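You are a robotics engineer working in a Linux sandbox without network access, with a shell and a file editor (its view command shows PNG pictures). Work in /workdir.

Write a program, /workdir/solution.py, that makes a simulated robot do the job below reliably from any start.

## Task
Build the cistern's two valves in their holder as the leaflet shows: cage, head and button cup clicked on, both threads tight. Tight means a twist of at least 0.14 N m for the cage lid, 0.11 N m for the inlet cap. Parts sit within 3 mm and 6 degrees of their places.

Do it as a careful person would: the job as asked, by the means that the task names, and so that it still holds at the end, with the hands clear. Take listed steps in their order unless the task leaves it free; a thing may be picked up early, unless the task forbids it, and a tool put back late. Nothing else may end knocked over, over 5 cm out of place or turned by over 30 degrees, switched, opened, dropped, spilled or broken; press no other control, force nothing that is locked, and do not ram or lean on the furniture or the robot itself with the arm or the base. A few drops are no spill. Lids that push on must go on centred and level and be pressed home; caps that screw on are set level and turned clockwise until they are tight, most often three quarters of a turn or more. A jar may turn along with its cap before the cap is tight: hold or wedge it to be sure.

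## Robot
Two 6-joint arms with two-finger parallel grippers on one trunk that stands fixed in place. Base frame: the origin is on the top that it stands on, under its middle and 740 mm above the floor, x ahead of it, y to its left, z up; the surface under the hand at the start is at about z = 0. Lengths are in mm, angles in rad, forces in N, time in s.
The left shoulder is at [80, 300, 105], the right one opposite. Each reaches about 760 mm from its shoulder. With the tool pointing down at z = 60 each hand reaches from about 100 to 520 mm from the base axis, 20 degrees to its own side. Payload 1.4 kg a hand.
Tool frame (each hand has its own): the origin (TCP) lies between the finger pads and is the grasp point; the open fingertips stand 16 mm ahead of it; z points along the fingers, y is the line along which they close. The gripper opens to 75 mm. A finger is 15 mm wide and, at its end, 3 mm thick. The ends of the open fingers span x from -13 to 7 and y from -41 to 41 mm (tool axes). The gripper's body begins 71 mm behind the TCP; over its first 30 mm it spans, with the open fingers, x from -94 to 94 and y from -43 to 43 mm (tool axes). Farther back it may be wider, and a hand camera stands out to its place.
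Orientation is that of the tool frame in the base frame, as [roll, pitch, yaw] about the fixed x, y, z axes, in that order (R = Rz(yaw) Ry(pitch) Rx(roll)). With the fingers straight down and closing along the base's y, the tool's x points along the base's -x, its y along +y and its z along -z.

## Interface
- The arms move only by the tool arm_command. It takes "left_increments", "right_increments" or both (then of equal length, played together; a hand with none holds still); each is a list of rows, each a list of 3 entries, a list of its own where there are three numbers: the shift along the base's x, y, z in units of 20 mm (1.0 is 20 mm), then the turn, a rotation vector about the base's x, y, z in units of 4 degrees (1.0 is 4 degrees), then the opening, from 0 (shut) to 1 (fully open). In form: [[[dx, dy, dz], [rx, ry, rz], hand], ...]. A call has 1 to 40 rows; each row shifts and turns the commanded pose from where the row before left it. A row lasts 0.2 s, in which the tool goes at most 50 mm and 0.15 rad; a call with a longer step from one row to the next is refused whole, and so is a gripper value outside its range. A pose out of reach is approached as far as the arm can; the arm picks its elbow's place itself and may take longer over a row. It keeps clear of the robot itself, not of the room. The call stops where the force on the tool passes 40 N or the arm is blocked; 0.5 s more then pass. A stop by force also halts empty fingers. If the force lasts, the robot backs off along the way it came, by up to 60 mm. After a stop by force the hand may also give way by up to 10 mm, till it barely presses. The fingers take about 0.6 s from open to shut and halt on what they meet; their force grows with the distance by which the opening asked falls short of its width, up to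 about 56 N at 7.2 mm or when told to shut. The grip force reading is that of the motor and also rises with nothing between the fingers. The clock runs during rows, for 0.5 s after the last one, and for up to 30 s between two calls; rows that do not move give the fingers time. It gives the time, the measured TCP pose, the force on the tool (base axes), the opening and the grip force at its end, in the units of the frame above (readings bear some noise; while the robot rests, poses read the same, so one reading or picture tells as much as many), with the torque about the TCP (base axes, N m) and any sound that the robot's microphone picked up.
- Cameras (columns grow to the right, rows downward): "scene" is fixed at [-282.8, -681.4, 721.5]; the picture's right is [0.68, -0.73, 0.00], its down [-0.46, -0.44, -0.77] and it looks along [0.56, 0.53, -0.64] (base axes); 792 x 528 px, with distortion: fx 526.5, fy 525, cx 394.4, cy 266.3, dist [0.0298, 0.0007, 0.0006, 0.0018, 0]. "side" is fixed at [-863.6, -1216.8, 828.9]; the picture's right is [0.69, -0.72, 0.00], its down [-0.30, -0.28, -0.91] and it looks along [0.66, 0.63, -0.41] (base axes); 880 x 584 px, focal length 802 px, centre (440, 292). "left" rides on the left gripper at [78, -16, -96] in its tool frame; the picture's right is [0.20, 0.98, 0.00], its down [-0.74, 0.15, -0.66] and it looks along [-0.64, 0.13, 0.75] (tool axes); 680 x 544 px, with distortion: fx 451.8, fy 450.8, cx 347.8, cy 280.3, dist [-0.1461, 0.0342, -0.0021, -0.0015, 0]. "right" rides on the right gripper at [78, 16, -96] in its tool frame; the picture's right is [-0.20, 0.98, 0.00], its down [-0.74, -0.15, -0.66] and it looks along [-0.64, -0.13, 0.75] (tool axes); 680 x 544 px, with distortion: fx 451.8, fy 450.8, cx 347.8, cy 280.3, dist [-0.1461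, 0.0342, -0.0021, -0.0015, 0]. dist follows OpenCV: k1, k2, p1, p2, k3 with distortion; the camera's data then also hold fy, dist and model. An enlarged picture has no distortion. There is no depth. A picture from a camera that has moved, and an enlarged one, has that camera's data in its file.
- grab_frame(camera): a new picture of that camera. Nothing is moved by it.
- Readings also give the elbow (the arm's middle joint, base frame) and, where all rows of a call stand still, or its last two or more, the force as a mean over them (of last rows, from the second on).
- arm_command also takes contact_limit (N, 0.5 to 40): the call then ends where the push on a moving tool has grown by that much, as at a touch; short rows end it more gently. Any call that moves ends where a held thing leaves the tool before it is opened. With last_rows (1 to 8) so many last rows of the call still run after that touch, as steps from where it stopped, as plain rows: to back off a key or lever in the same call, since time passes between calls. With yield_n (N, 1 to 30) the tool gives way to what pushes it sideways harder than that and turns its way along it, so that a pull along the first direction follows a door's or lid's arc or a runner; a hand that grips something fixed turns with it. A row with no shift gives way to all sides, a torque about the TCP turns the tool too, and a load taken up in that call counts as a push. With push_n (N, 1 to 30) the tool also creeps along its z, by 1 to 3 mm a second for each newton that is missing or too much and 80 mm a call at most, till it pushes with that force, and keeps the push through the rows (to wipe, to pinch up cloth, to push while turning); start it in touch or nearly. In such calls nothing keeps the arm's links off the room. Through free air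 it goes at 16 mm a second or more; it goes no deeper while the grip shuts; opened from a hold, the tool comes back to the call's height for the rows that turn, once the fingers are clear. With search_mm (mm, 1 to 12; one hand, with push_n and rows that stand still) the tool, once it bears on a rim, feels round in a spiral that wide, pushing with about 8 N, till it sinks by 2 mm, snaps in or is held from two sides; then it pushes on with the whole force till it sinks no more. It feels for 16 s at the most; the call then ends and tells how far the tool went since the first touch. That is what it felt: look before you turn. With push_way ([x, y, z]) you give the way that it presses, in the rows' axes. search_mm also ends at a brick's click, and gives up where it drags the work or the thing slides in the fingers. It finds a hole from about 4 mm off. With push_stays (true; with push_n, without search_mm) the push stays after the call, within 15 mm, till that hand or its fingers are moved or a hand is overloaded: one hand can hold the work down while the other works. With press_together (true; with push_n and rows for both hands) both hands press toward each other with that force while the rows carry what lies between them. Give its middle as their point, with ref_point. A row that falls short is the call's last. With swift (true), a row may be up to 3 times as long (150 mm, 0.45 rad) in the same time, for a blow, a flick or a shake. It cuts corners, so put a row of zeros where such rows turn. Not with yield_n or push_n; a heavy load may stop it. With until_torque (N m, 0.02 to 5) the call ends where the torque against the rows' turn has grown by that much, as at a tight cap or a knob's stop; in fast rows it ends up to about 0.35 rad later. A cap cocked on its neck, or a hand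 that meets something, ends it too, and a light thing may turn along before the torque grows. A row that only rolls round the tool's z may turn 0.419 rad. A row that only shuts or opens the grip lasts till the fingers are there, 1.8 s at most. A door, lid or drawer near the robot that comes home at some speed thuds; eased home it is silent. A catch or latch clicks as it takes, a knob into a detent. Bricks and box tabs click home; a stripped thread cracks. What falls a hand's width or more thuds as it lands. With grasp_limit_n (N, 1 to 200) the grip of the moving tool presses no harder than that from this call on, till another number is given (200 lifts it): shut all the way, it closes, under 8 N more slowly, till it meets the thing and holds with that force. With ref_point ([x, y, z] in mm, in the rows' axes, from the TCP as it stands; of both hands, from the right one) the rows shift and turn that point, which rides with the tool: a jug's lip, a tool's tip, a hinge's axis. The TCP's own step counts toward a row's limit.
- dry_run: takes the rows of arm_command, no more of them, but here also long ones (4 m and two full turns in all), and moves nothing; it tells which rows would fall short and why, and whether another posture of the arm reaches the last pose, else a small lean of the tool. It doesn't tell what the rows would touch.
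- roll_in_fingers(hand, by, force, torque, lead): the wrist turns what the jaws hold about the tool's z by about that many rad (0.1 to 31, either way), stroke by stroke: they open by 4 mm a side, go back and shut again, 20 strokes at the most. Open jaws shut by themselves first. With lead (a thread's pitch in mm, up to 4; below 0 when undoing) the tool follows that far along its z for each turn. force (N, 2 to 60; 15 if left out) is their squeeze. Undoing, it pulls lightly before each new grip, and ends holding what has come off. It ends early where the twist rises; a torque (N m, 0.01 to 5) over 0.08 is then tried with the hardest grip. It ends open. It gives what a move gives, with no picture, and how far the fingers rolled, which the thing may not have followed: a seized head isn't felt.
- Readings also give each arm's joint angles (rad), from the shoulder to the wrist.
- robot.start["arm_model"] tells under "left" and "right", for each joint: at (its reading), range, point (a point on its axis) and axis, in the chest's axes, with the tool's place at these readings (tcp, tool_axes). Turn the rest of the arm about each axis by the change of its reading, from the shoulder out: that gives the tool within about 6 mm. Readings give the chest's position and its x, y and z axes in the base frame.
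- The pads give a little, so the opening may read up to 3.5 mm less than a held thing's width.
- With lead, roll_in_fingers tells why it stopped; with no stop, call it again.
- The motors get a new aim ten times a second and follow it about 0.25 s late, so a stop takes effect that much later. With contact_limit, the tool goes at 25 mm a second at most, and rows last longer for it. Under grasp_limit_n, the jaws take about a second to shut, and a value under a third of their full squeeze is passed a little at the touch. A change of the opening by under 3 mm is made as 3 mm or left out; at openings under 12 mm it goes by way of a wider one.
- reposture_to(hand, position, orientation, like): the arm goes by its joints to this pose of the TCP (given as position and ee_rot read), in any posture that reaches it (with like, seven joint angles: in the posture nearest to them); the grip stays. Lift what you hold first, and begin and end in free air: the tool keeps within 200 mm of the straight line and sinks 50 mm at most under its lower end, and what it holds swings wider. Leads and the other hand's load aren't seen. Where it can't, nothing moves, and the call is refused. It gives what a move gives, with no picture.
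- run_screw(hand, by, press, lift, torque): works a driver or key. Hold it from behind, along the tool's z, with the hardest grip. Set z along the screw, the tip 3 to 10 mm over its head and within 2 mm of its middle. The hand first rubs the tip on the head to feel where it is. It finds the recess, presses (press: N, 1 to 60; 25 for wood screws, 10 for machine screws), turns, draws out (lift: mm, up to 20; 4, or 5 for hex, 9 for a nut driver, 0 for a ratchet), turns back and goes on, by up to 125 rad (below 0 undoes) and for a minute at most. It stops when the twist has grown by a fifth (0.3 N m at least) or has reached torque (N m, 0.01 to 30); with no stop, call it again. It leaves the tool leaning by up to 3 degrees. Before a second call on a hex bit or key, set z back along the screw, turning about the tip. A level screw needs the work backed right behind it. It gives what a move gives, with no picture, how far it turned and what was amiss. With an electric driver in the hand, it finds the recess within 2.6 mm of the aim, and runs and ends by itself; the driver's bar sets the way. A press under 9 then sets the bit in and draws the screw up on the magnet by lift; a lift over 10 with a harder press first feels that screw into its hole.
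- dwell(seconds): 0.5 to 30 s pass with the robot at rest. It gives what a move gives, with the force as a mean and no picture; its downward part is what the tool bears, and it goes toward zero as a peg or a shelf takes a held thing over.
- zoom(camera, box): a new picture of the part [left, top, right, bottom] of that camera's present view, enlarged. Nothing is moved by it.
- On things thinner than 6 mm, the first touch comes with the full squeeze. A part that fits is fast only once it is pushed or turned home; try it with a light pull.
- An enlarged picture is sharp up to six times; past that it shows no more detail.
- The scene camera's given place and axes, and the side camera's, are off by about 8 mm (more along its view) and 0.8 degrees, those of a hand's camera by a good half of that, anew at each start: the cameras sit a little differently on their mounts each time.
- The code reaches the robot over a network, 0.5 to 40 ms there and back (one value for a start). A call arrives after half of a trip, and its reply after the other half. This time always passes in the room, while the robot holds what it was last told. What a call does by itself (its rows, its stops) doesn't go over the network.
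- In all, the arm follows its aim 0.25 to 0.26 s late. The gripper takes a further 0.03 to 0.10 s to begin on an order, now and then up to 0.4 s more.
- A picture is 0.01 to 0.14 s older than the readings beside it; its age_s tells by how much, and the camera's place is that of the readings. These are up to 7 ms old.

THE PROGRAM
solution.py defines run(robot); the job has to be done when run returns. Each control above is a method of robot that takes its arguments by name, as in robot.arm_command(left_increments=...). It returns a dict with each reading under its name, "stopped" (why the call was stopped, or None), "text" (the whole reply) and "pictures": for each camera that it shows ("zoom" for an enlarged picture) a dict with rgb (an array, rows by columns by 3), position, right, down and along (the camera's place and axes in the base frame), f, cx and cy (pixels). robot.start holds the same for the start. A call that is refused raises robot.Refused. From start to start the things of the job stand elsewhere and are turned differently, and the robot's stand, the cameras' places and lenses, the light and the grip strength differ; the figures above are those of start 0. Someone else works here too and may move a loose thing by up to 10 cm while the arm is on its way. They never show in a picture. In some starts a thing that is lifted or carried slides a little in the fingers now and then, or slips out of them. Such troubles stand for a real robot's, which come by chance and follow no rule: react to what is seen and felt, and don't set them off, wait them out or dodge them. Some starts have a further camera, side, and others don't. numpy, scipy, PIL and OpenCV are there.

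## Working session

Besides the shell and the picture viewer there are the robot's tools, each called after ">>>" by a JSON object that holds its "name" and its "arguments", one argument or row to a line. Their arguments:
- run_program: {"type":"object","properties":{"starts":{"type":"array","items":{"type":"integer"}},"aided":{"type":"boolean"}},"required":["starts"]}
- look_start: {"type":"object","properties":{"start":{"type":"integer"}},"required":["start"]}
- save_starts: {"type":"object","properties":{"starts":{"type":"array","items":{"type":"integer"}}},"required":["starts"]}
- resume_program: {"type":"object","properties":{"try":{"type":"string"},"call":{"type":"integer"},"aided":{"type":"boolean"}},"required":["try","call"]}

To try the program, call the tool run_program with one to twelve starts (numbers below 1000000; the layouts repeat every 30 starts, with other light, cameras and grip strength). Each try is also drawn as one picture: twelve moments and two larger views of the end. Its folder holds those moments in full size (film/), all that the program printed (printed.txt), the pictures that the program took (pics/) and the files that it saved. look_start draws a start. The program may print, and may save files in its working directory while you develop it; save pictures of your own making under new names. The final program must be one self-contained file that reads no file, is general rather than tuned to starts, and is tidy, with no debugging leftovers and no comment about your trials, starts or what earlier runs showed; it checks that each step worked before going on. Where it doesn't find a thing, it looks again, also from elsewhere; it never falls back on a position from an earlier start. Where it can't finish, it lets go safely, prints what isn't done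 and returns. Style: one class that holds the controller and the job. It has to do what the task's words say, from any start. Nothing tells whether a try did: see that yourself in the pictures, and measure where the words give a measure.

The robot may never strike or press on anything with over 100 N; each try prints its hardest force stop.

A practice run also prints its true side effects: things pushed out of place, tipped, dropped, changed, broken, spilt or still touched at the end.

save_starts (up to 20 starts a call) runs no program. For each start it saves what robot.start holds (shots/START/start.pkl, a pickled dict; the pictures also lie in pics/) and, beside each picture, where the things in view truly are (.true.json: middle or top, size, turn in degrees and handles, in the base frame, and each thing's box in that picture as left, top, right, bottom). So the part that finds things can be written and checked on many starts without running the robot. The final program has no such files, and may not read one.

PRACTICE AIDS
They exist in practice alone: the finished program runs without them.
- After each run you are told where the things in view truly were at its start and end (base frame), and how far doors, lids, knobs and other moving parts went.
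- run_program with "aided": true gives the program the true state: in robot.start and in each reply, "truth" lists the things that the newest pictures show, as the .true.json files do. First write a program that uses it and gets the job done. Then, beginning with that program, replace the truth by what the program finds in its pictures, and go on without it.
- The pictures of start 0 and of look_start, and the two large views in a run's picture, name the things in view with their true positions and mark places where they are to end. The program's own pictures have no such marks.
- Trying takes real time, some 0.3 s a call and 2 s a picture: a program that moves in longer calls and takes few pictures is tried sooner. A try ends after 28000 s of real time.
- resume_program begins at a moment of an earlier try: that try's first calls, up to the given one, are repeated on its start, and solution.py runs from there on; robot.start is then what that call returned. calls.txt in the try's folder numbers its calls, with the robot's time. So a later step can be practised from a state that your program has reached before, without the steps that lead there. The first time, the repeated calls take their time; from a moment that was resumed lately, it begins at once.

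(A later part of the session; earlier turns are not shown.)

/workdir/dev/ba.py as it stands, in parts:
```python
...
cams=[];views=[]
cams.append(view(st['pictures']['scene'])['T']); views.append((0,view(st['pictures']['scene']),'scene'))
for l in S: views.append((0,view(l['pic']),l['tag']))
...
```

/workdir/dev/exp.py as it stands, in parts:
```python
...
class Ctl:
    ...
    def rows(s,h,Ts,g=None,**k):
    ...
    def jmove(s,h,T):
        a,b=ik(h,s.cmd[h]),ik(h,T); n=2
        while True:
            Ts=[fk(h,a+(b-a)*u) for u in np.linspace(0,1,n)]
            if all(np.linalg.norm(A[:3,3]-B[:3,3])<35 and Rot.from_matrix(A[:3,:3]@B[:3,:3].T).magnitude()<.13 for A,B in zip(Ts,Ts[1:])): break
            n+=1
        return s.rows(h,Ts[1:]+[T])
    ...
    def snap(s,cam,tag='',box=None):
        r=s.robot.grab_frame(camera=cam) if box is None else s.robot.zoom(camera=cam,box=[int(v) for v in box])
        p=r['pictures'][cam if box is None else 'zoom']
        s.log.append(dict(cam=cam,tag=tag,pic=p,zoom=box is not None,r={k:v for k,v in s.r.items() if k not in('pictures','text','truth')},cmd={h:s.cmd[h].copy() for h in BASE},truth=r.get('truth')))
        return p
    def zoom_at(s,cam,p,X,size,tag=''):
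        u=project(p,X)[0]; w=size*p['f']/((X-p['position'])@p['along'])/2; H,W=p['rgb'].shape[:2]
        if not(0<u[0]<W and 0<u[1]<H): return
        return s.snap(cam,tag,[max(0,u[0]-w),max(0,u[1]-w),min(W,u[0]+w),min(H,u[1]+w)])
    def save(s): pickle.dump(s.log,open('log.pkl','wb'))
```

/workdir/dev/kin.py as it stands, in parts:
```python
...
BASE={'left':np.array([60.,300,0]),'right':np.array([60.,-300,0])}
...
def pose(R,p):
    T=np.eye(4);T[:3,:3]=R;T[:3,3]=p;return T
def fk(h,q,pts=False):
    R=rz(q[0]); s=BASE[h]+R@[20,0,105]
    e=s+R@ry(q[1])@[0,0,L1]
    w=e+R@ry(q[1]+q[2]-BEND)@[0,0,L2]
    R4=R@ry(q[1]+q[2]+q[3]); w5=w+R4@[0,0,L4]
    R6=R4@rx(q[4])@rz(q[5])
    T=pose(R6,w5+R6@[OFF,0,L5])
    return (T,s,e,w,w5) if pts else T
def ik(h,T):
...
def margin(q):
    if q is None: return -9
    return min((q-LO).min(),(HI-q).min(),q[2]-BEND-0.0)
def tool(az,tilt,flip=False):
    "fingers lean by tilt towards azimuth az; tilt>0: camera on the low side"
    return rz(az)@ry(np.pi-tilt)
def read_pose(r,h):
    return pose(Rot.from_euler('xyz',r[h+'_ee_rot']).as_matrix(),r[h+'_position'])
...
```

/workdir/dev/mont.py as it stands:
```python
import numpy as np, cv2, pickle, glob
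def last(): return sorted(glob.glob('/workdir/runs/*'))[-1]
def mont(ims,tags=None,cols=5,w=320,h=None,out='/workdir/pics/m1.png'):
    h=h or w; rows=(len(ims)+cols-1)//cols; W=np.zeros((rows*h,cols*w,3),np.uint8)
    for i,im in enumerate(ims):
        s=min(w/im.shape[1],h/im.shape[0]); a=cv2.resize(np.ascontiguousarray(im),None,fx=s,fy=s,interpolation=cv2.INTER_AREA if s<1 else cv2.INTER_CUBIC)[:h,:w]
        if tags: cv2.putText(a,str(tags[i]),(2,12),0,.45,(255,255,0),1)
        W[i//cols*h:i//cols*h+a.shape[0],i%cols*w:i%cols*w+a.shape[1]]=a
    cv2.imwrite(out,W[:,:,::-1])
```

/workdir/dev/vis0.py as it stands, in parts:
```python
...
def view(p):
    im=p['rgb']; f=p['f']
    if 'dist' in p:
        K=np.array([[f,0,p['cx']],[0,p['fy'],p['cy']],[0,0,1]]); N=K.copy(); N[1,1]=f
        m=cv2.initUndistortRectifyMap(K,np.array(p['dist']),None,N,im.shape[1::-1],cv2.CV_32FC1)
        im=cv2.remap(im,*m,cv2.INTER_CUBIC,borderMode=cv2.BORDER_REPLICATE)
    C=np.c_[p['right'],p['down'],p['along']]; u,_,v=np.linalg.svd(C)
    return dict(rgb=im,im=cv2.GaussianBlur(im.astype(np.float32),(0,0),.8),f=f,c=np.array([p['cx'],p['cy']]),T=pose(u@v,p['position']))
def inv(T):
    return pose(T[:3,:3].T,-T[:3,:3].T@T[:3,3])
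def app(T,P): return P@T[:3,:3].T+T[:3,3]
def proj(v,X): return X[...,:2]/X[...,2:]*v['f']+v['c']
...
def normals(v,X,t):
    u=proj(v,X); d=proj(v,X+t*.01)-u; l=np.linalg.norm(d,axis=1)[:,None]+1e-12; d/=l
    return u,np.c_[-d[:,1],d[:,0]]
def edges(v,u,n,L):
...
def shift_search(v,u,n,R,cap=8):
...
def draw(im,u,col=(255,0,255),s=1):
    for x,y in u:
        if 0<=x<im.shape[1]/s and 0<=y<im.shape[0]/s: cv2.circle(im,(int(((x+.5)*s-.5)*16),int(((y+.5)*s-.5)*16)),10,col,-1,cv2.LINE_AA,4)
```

View /workdir/pics/m1.png

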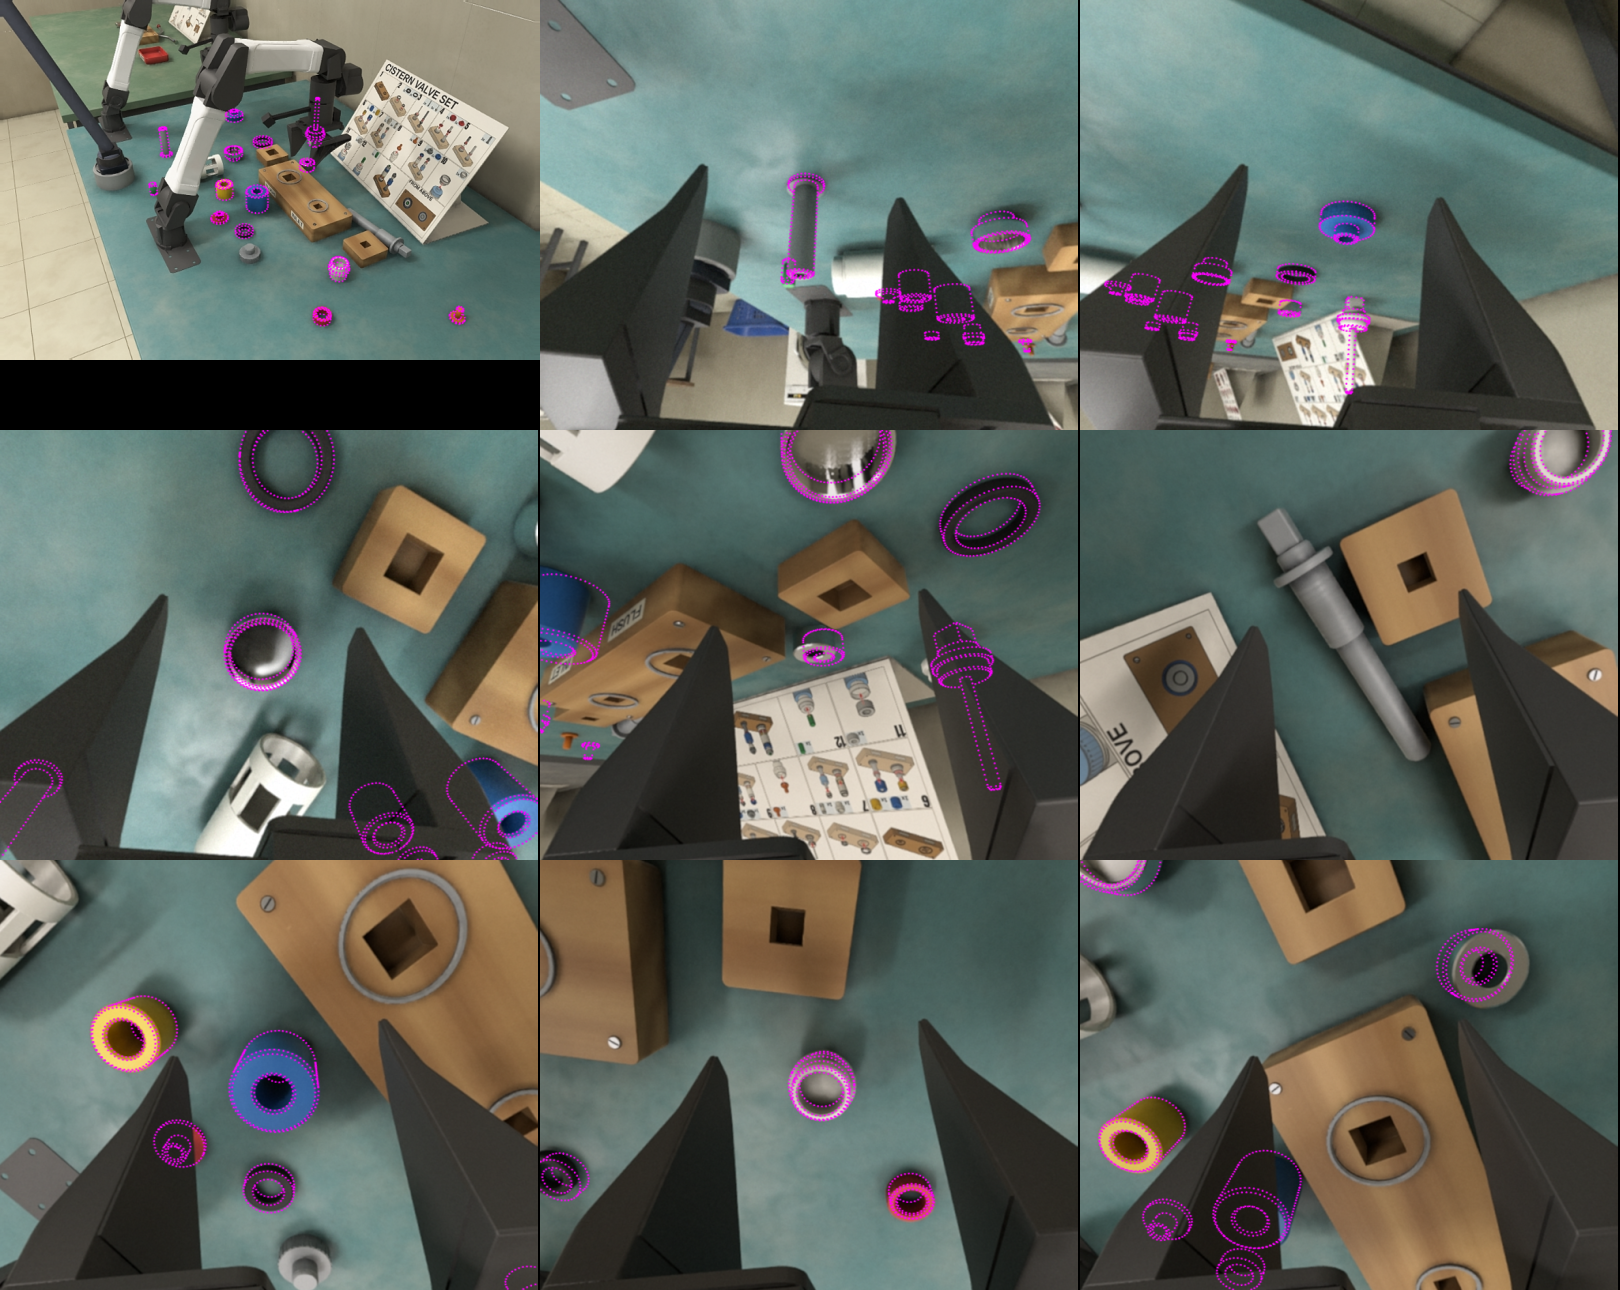

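```bash
cd /workdir; cat > solution.py <<'E'
import sys; sys.path.insert(0,'/workdir/dev')
from exp import *
def run(robot):
    c=Ctl(robot); st=robot.start; rng=np.random.default_rng(0)
    home={h:pose(tool(np.radians(s*60),.25),BASE[h]+[150,s*250,170]) for h,s in (('left',1),('right',-1))}
    for h in BASE:
        c.jmove(h,pose(tool(0,.25),BASE[h]+[300,0,170])); c.jmove(h,home[h])
        for g in (1,.75,.5,.25,0):
            c.rows(h,[home[h]]*4,g); c.snap(h,f'open {g}')
        c.rows(h,[home[h]]*4,1)
    # the left camera looks at the right fingers
    for az,g in ((0,0.),(0,.4),(90,0.),(90,.4)):
        T=pose(tool(np.radians(az),0),[300,-60,130.]); c.jmove('right',T); c.rows('right',[T]*4,g)
        R=tool(np.radians(-78),np.radians(49)); C=R@c.he['left'][:3,:3]; X=np.array([300,-60,145.])
        TL=pose(R,X-C[:,2]*250-R@c.he['left'][:3,3]); print(margin(ik('left',TL)),TL[:3,3])
        if margin(ik('left',TL))<0:
            R=tool(np.radians(-60),np.radians(49)); C=R@c.he['left'][:3,:3]; TL=pose(R,X-C[:,2]*250-R@c.he['left'][:3,3]); print(margin(ik('left',TL)))
        c.jmove('left',TL); p=c.snap('left',f'other {az} {g}'); c.zoom_at('left',p,X,100,f'other {az} {g}')
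    c.rows('right',[T]*3,1)
    for h in BASE: c.jmove(h,pose(tool(0,.25),BASE[h]+[300,0,170])); c.jmove(h,home[h])
    for h in BASE:
        n=0
        while n<(45 if h=='right' else 25):
            X=np.array([385,-290,35.])+rng.uniform(-1,1,3)*[60,110,0]
            if h=='left': X[1]+=170
            R=tool(rng.uniform(-3.1,3.1),rng.uniform(-.6,.7)); C=R@c.he[h][:3,:3]
            d=C@[rng.uniform(-.1,.1),rng.uniform(-.45,-.1),1]
            p=X-d*rng.uniform(200,450)-R@c.he[h][:3,3]; T=pose(R,p); b=p-R[:,2]*170
            if p[2]<125 or not 150<p[0]<460 or margin(ik(h,T))<.08 or np.hypot(*b[:2])<230 or not 150<b[0]<480: continue
            a,e=ik(h,c.cmd[h]),ik(h,T); ps=np.array([fk(h,a+(e-a)*u)[:3,3] for u in np.linspace(0,1,10)])
            if ps[:,2].min()<115 or ps[:,0].max()>480: continue
            c.jmove(h,T); c.snap(h,'cal'); n+=1
        c.jmove(h,pose(tool(0,.25),BASE[h]+[300,0,170])); c.jmove(h,home[h])
    c.save()
E
```

```text
(no output)
```

>>> {"name": "run_program", "arguments": {
  "starts": [1],
  "aided": true
}}

```text
start 1: the program ran to its end; ended at 259 s after 195 calls; force stops 0; side effects: none; picture: runs/007_start1/film.png
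truly, at the start (base frame, mm): large gasket middle [439.0, -8.0, 6.0], turned -25.0 degrees; valve seat middle [575.0, -87.0, 77.0], turned 14.0 degrees; flush seal middle [185.0, -280.0, 8.0], turned 12.0 degrees; lift tube middle [160.0, 65.0, 43.0], turned 37.0 degrees; flush float middle [233.0, -199.0, 18.0], turned 161.0 degrees; full flush ring middle [486.0, -188.0, 11.0], turned -62.0 degrees; half flush stud middle [74.0, -108.0, 16.0], turned 153.0 degrees; small gasket middle [216.0, -353.0, 5.0], turned 52.0 degrees; inlet riser middle [475.0, -504.0, 16.0], turned -174.0 degrees; height ring middle [242.0, -640.0, 7.0], turned -179.0 degrees; inlet float middle [286.0, -279.0, 24.0], turned 101.0 degrees; inlet diaphragm middle [467.0, -756.0, 14.0], turned 159.0 degrees; valve cage middle [204.0, -94.0, 28.0], turned 176.0 degrees; cage lid middle [431.0, 186.0, 14.0], turned 175.0 degrees; button cup middle [327.0, -44.0, 14.0], turned -118.0 degrees; inlet head middle [331.0, -564.0, 19.0], turned -142.0 degrees
truly, at the end (base frame, mm): large gasket middle [439.0, -8.0, 6.0], turned -25.0 degrees; valve seat middle [575.0, -87.0, 77.0], turned 14.0 degrees; flush seal middle [185.0, -280.0, 8.0], turned 12.0 degrees; lift tube middle [160.0, 65.0, 43.0], turned 37.0 degrees; flush float middle [233.0, -199.0, 18.0], turned 161.0 degrees; full flush ring middle [486.0, -188.0, 11.0], turned -62.0 degrees; half flush stud middle [74.0, -108.0, 16.0], turned 153.0 degrees; small gasket middle [216.0, -353.0, 5.0], turned 52.0 degrees; inlet riser middle [475.0, -504.0, 16.0], turned -174.0 degrees; height ring middle [242.0, -640.0, 7.0], turned -179.0 degrees; inlet float middle [286.0, -279.0, 24.0], turned 101.0 degrees; inlet diaphragm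 middle [467.0, -756.0, 14.0], turned 159.0 degrees; valve cage middle [204.0, -94.0, 28.0], turned 176.0 degrees; cage lid middle [431.0, 186.0, 14.0], turned 175.0 degrees; button cup middle [327.0, -44.0, 14.0], turned -118.0 degrees; inlet head middle [331.0, -564.0, 19.0], turned -142.0 degrees
0.842505881772988 [256.70730676  56.82032277 143.34738083]
0.842505881772988 [256.70730676  56.82032277 143.34738083]
0.842505881772988 [256.70730676  56.82032277 143.34738083]
0.842505881772988 [256.70730676  56.82032277 143.34738083]
```

```bash
cd /workdir/dev; python3 -c "
from mont import *
L=pickle.load(open(last()+'/log.pkl','rb'))
I=[5,7,9]+[i for i,l in enumerate(L) if l['zoom']]+[10,14]
mont([L[i]['pic']['rgb'] for i in I],[L[i]['tag']+' %s'%L[i]['r']['right_width'] for i in I],3,560,448)
"
```

```text
(no output)
```

View /workdir/pics/m1.png

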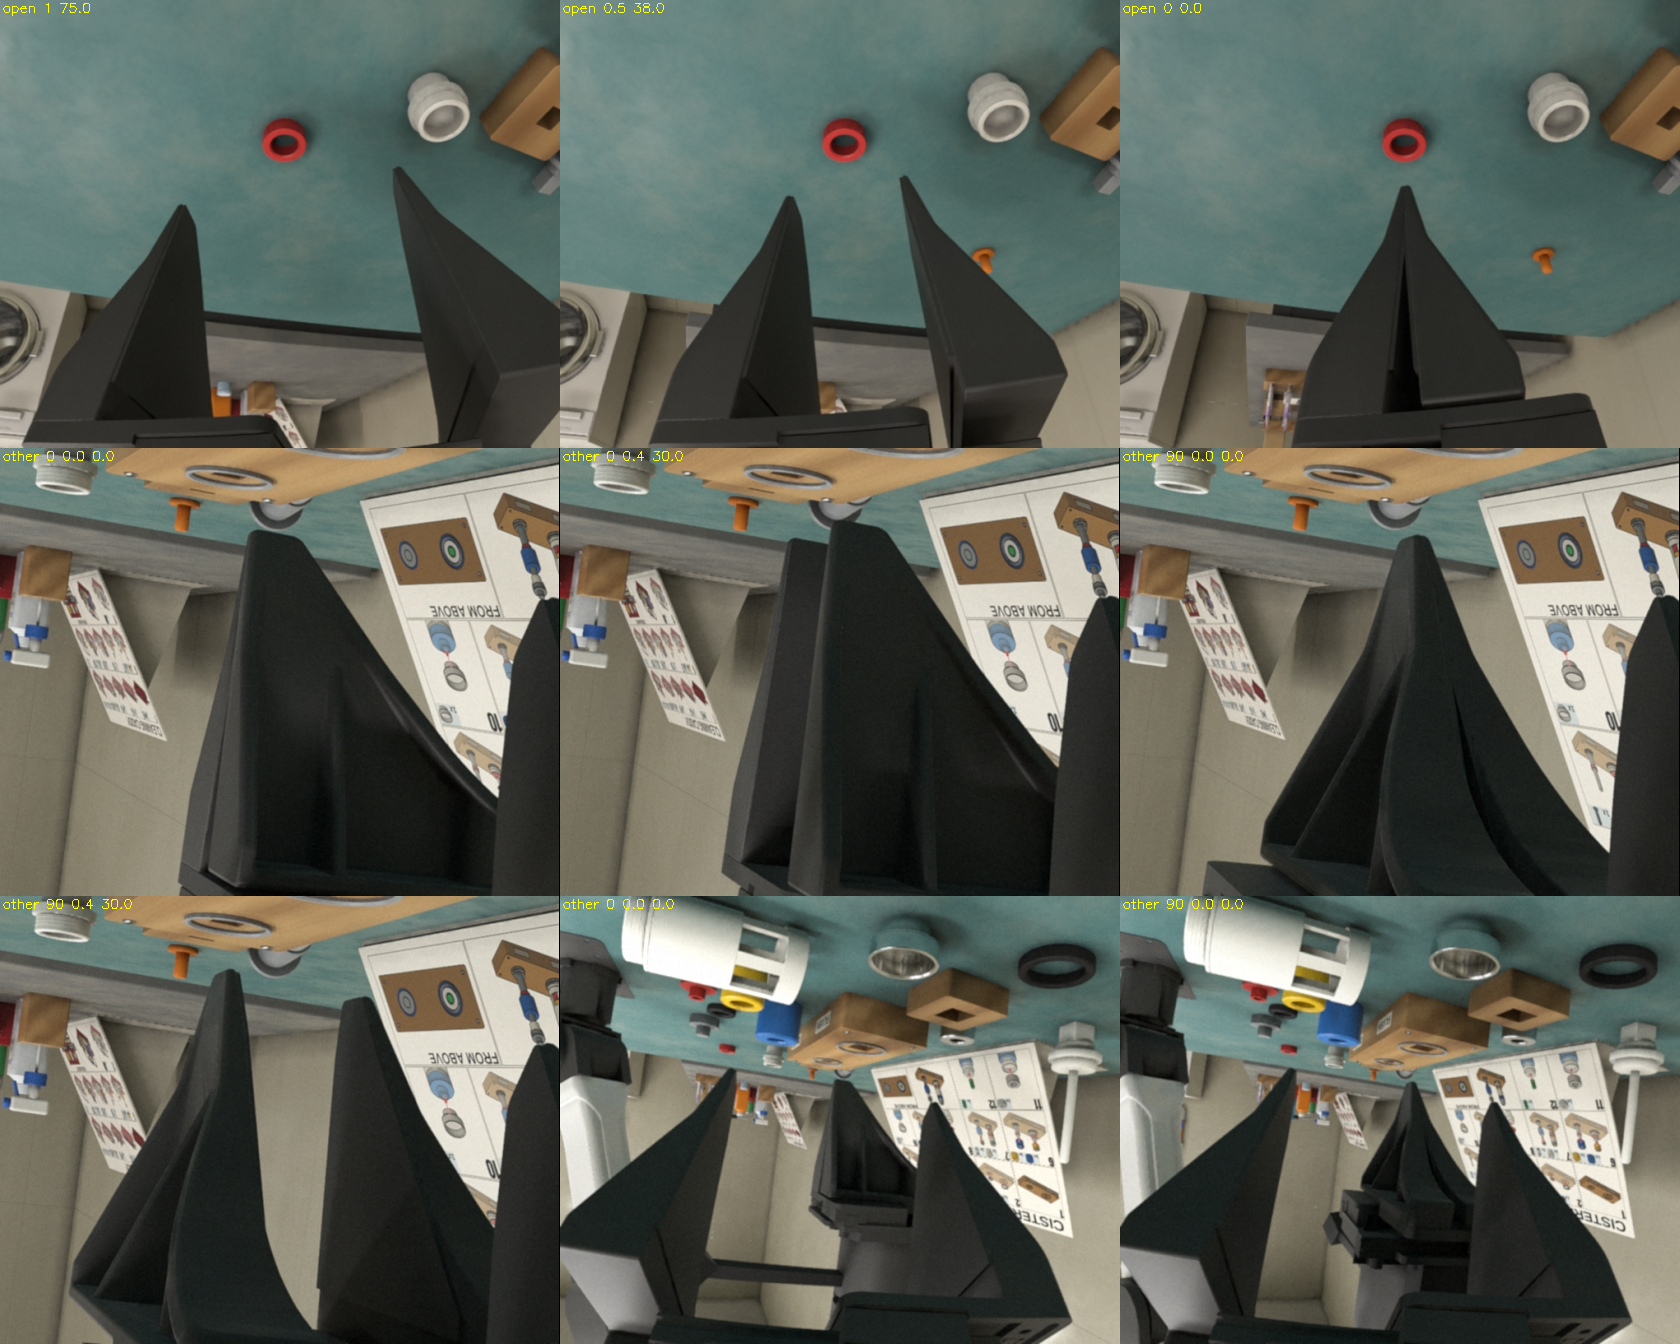

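```bash
cd /workdir/dev; cat > fing.py <<'E'
from vis0 import *
from mont import *
np.set_printoptions(precision=2,suppress=True,linewidth=200)
# sections: z, x front, x back, y in, y out
F=np.array([[14,4,-5,0,2.5],[-3,5,-17,0,6],[-25,5.5,-34,1,13],[-50,6,-70,2.5,20],[-58,6,-95,2.5,20.]])
def verts(F,w,s):
    return np.array([[[xf,s*(w/2+yi),z],[xf,s*(w/2+yo),z],[xb,s*(w/2+yo),z],[xb,s*(w/2+yi),z]] for z,xf,xb,yi,yo in F])
def mask(v,M,F,w):
    m=np.zeros(v['im'].shape[:2],np.uint8)
    for s in(-1,1):
        U=proj(v,app(M,verts(F,w,s)))
        for a,b in zip(U,U[1:]): cv2.fillConvexPoly(m,np.round(cv2.convexHull(np.r_[a,b].astype(np.float32))*16).astype(np.int32),1,shift=4)
    return m
E=[(4*i+k,4*i+4+k) for i in range(len(F)-1) for k in range(4)]+[(k,(k+1)%4) for k in range(4)]
def outline(v,M,F,w):
    m=mask(v,M,F,w); out=[]
    for s in(-1,1):
        V=verts(F,w,s).reshape(-1,3)
        for a,b in E:
            n=max(2,int(np.linalg.norm(V[a]-V[b])/1.)); u=(np.arange(n)+.5)/n
            out.append(np.c_[np.full(n,s),np.full(n,a),np.full(n,b),u])
    A=np.vstack(out); P,t=pts(F,w,A); X=app(M,P); u,n=normals(v,X,t@M[:3,:3].T)
    at=lambda q: m[np.clip(q[:,1].round().astype(int),0,m.shape[0]-1),np.clip(q[:,0].round().astype(int),0,m.shape[1]-1)]
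    ok=((at(u+2*n)==0)|(at(u-2*n)==0))&(u[:,1]<470)
    return A[ok],X[ok],u[ok],n[ok]
def pts(F,w,A):
    V=verts(F,w,1).reshape(-1,3); a,b=V[A[:,1].astype(int)],V[A[:,2].astype(int)]; k=np.c_[np.ones(len(A)),A[:,0],np.ones(len(A))]
    return (a+(b-a)*A[:,3:])*k,(b-a)*k
if __name__=='__main__':
  Ms=[];V=[]
  for s in range(32):
    st=pickle.load(open(f'../shots/{s}/start.pkl','rb'))
    for h in BASE:
        v=view(st['pictures'][h]); Ms.append(inv(v['T'])@read_pose(st,h)); V.append((len(Ms)-1,v,75.))
  for i,l in enumerate(pickle.load(open('../runs/007_start1/log.pkl','rb'))[:10]):
    for k in range(4): V.append((2+i//5,view(l['pic']),l['r'][l['cam']+'_width']))
  M0=[M.copy() for M in Ms]; print(inv(M0[0]),inv(M0[1]),inv(M0[8]))
  for c,v,w in V[:64]:
    A,X,u,n=outline(v,Ms[c],F,w); k=X[:,2]>110; d,s=shift_search(v,u[k],n[k],30); Ms[c][:2,3]+=d*125/v['f']
  F0=F.copy()
  for Ls in (16,14,12,10,8,6,6,5,4,4,3,3,3,3):
    N=F.size+6*len(Ms); H=np.zeros((N,N)); b=np.zeros(N); es=[]
    for c,v,w in V:
        A,X,u,n=outline(v,Ms[c],F,w); off,g=edges(v,u,n,Ls); wt=np.minimum(g/10,1)/(1+(off/(Ls*.3))**2); es.append(np.average(abs(off),weights=wt))
        a=np.c_[n,-(n*X[:,:2]).sum(1)/X[:,2]]*v['f']/X[:,2:]; P=pts(F,w,A)[0]; J=[]
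        for k in range(F.size):
            G=F.copy(); G.flat[k]+=1; J.append((((pts(G,w,A)[0]-P)@Ms[c][:3,:3].T)*a).sum(1))
        J=np.c_[np.array(J).T,np.cross(X,a),a]; I=np.r_[np.arange(F.size),F.size+6*c+np.arange(6)]
        H[np.ix_(I,I)]+=J.T*wt@J; b[I]+=J.T*wt@off
    for c in range(len(Ms)):
        D=Ms[c]@inv(M0[c]); e=np.r_[Rot.from_matrix(D[:3,:3]).as_rotvec(),D[:3,3]]; W=np.array([1/.006**2]*3+[1/2.5**2]*3)*10; I=F.size+6*c+np.arange(6); H[I,I]+=W; b[I]-=W*e
    I=np.arange(F.size); W=np.full(F.shape,2.); W[0,3]=1e5; W[:,2]=20; H[I,I]+=W.ravel()+20; b[I]-=(W*(F-F0)).ravel()
    d=np.linalg.solve(H,b); F=F+d[:F.size].reshape(F.shape)
    for c in range(len(Ms)): e=d[F.size+6*c:][:6]; Ms[c]=pose(Rot.from_rotvec(e[:3]).as_matrix(),e[3:])@Ms[c]
  print(F,np.array(es)); D=np.array([np.r_[np.degrees(Rot.from_matrix((M@inv(N))[:3,:3]).as_rotvec()),(M@inv(N))[:3,3]] for M,N in zip(Ms,M0)]); print(D.mean(0),D.std(0),D[:4])
  pickle.dump((F,Ms),open('fing.pkl','wb'))
  ims=[]
  for c,v,w in [V[i] for i in (0,5,12,64,72,80,84,92,100)]:
    im=v['rgb'].copy(); draw(im,outline(v,Ms[c],F,w)[2]); ims.append(im[160:])
  mont(ims,None,3,560,320)
E
python3 fing.py
```

```text
[[  0.2   -0.74  -0.64  78.24]
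 [  0.98   0.15   0.13 -15.22]
 [ -0.    -0.66   0.75 -96.54]
 [  0.     0.     0.     1.  ]] [[ -0.2   -0.74  -0.64  78.03]
 [  0.98  -0.15  -0.13  17.01]
 [ -0.    -0.66   0.75 -96.13]
 [  0.     0.     0.     1.  ]] [[  0.2   -0.74  -0.64  79.05]
 [  0.98   0.15   0.13 -15.87]
 [ -0.    -0.66   0.75 -96.26]
 [  0.     0.     0.     1.  ]]
[[ 14.35   4.94  -5.77  -0.     2.92]
 [  0.85   4.98 -18.22   0.04   5.25]
 [-13.41   5.33 -31.     0.91   7.7 ]
 [-50.79   5.11 -66.86   3.52  23.54]
 [-57.22   3.75 -95.     3.37  24.44]] [0.16 0.17 0.23 0.18 0.51 0.18 0.16 0.22 0.18 0.21 0.51 0.16 0.14 0.18 0.15 0.28 0.15 0.17 0.16 0.22 0.2  0.14 0.17 0.55 0.14 0.44 0.15 0.42 0.24 0.34 0.25 0.18 0.16 0.15 0.16 0.46 0.16 0.19 0.13
 0.13 0.36 0.2  0.15 0.2  0.17 0.14 0.2  0.15 0.18 0.18 0.14 0.33 0.14 0.13 0.2  0.45 0.15 0.43 0.27 0.42 0.16 0.21 0.16 0.17 0.13 0.13 0.13 0.13 0.15 0.15 0.15 0.15 0.16 0.16 0.16 0.16 0.29 0.29
 0.29 0.29 1.66 1.66 1.66 1.66 0.16 0.16 0.16 0.16 0.16 0.16 0.16 0.16 0.14 0.14 0.14 0.14 0.31 0.31 0.31 0.31 1.31 1.31 1.31 1.31]
[ 0.02 -0.    0.04  0.26 -0.83 -0.19] [0.18 0.15 0.26 2.61 3.4  4.98] [[-0.01 -0.28 -0.35 -4.08 -2.83 -1.91]
 [ 0.27 -0.01  0.41 -1.88 -3.24 -5.55]
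 [-0.15 -0.39 -0.13 -2.69  0.12  6.45]
 [-0.14  0.21  0.04  0.77 -0.44 -2.8 ]]
```

View /workdir/pics/m1.png

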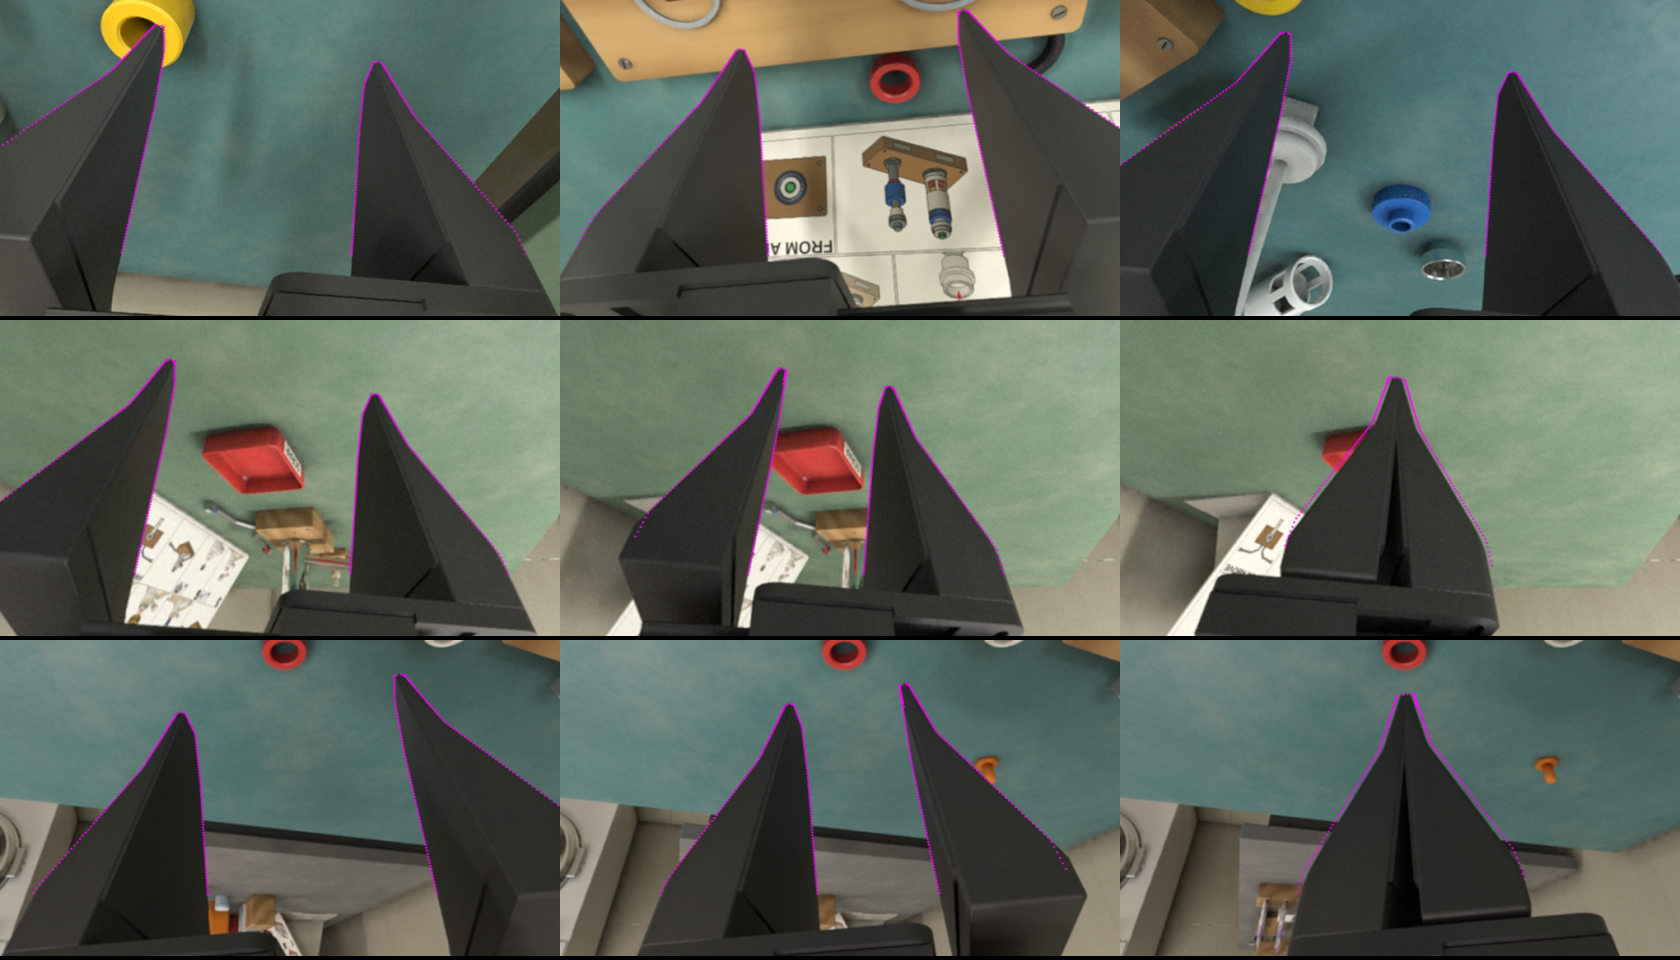

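```bash
cd /workdir/dev; cat > ba1.py <<'E'
from vis0 import *
from mont import *
import fing, json
np.set_printoptions(precision=2,suppress=True,linewidth=200)
F,Ms=pickle.load(open('fing.pkl','rb')); HE={'left':Ms[2],'right':Ms[3]}
L=pickle.load(open('../runs/007_start1/log.pkl','rb'))
for h in BASE:
    D=np.array([(inv(read_pose(l['r'],h))@view(l['pic'])['T'])[:3,3] for l in L if l['cam']==h]); print(D.mean(0),D.std(0))
cams,obj=pickle.load(open('ba0.pkl','rb'))
st=pickle.load(open('../shots/1/start.pkl','rb')); v=view(st['pictures']['scene'])
def back(u,z):
    d=cams[0][:3,:3]@np.r_[(np.array(u)-v['c'])/v['f'],1]; return cams[0][:3,3]+d*(z-cams[0][2,3])/d[2]
for z in (34,38): print([back(u,z)[:2] for u in ((424,260),(467,302),(378,247),(518,315),(461,336))])
print(back((461,353),0),back((366,372),15))
# top views of the holder
ims=[]
for l in L:
    if l['tag']=='cal' and l['cam']=='right' and l['pic']['along'][2]<-.93 and len(ims)<2: ims.append(view(l['pic'])['rgb'])
S=pickle.load(open('../runs/005_start1/log.pkl','rb'))
mont(ims,None,2,680,544)
E
python3 ba1.py
```

```text
[ 78.86 -16.25 -96.92] [0.56 0.56 0.32]
[ 78.59  16.46 -96.32] [0.52 0.39 0.2 ]
[array([ 394.49, -248.12]), array([ 396.56, -384.43]), array([ 341.23, -173.49]), array([ 449.74, -449.45]), array([ 343.29, -450.69])]
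[array([ 391.49, -253.16]), array([ 393.55, -388.64]), array([ 338.55, -178.98]), array([ 446.41, -453.27]), array([ 340.6 , -454.51])]
[ 344.83 -452.01    0.  ] [ 190.71 -436.38   15.  ]
```

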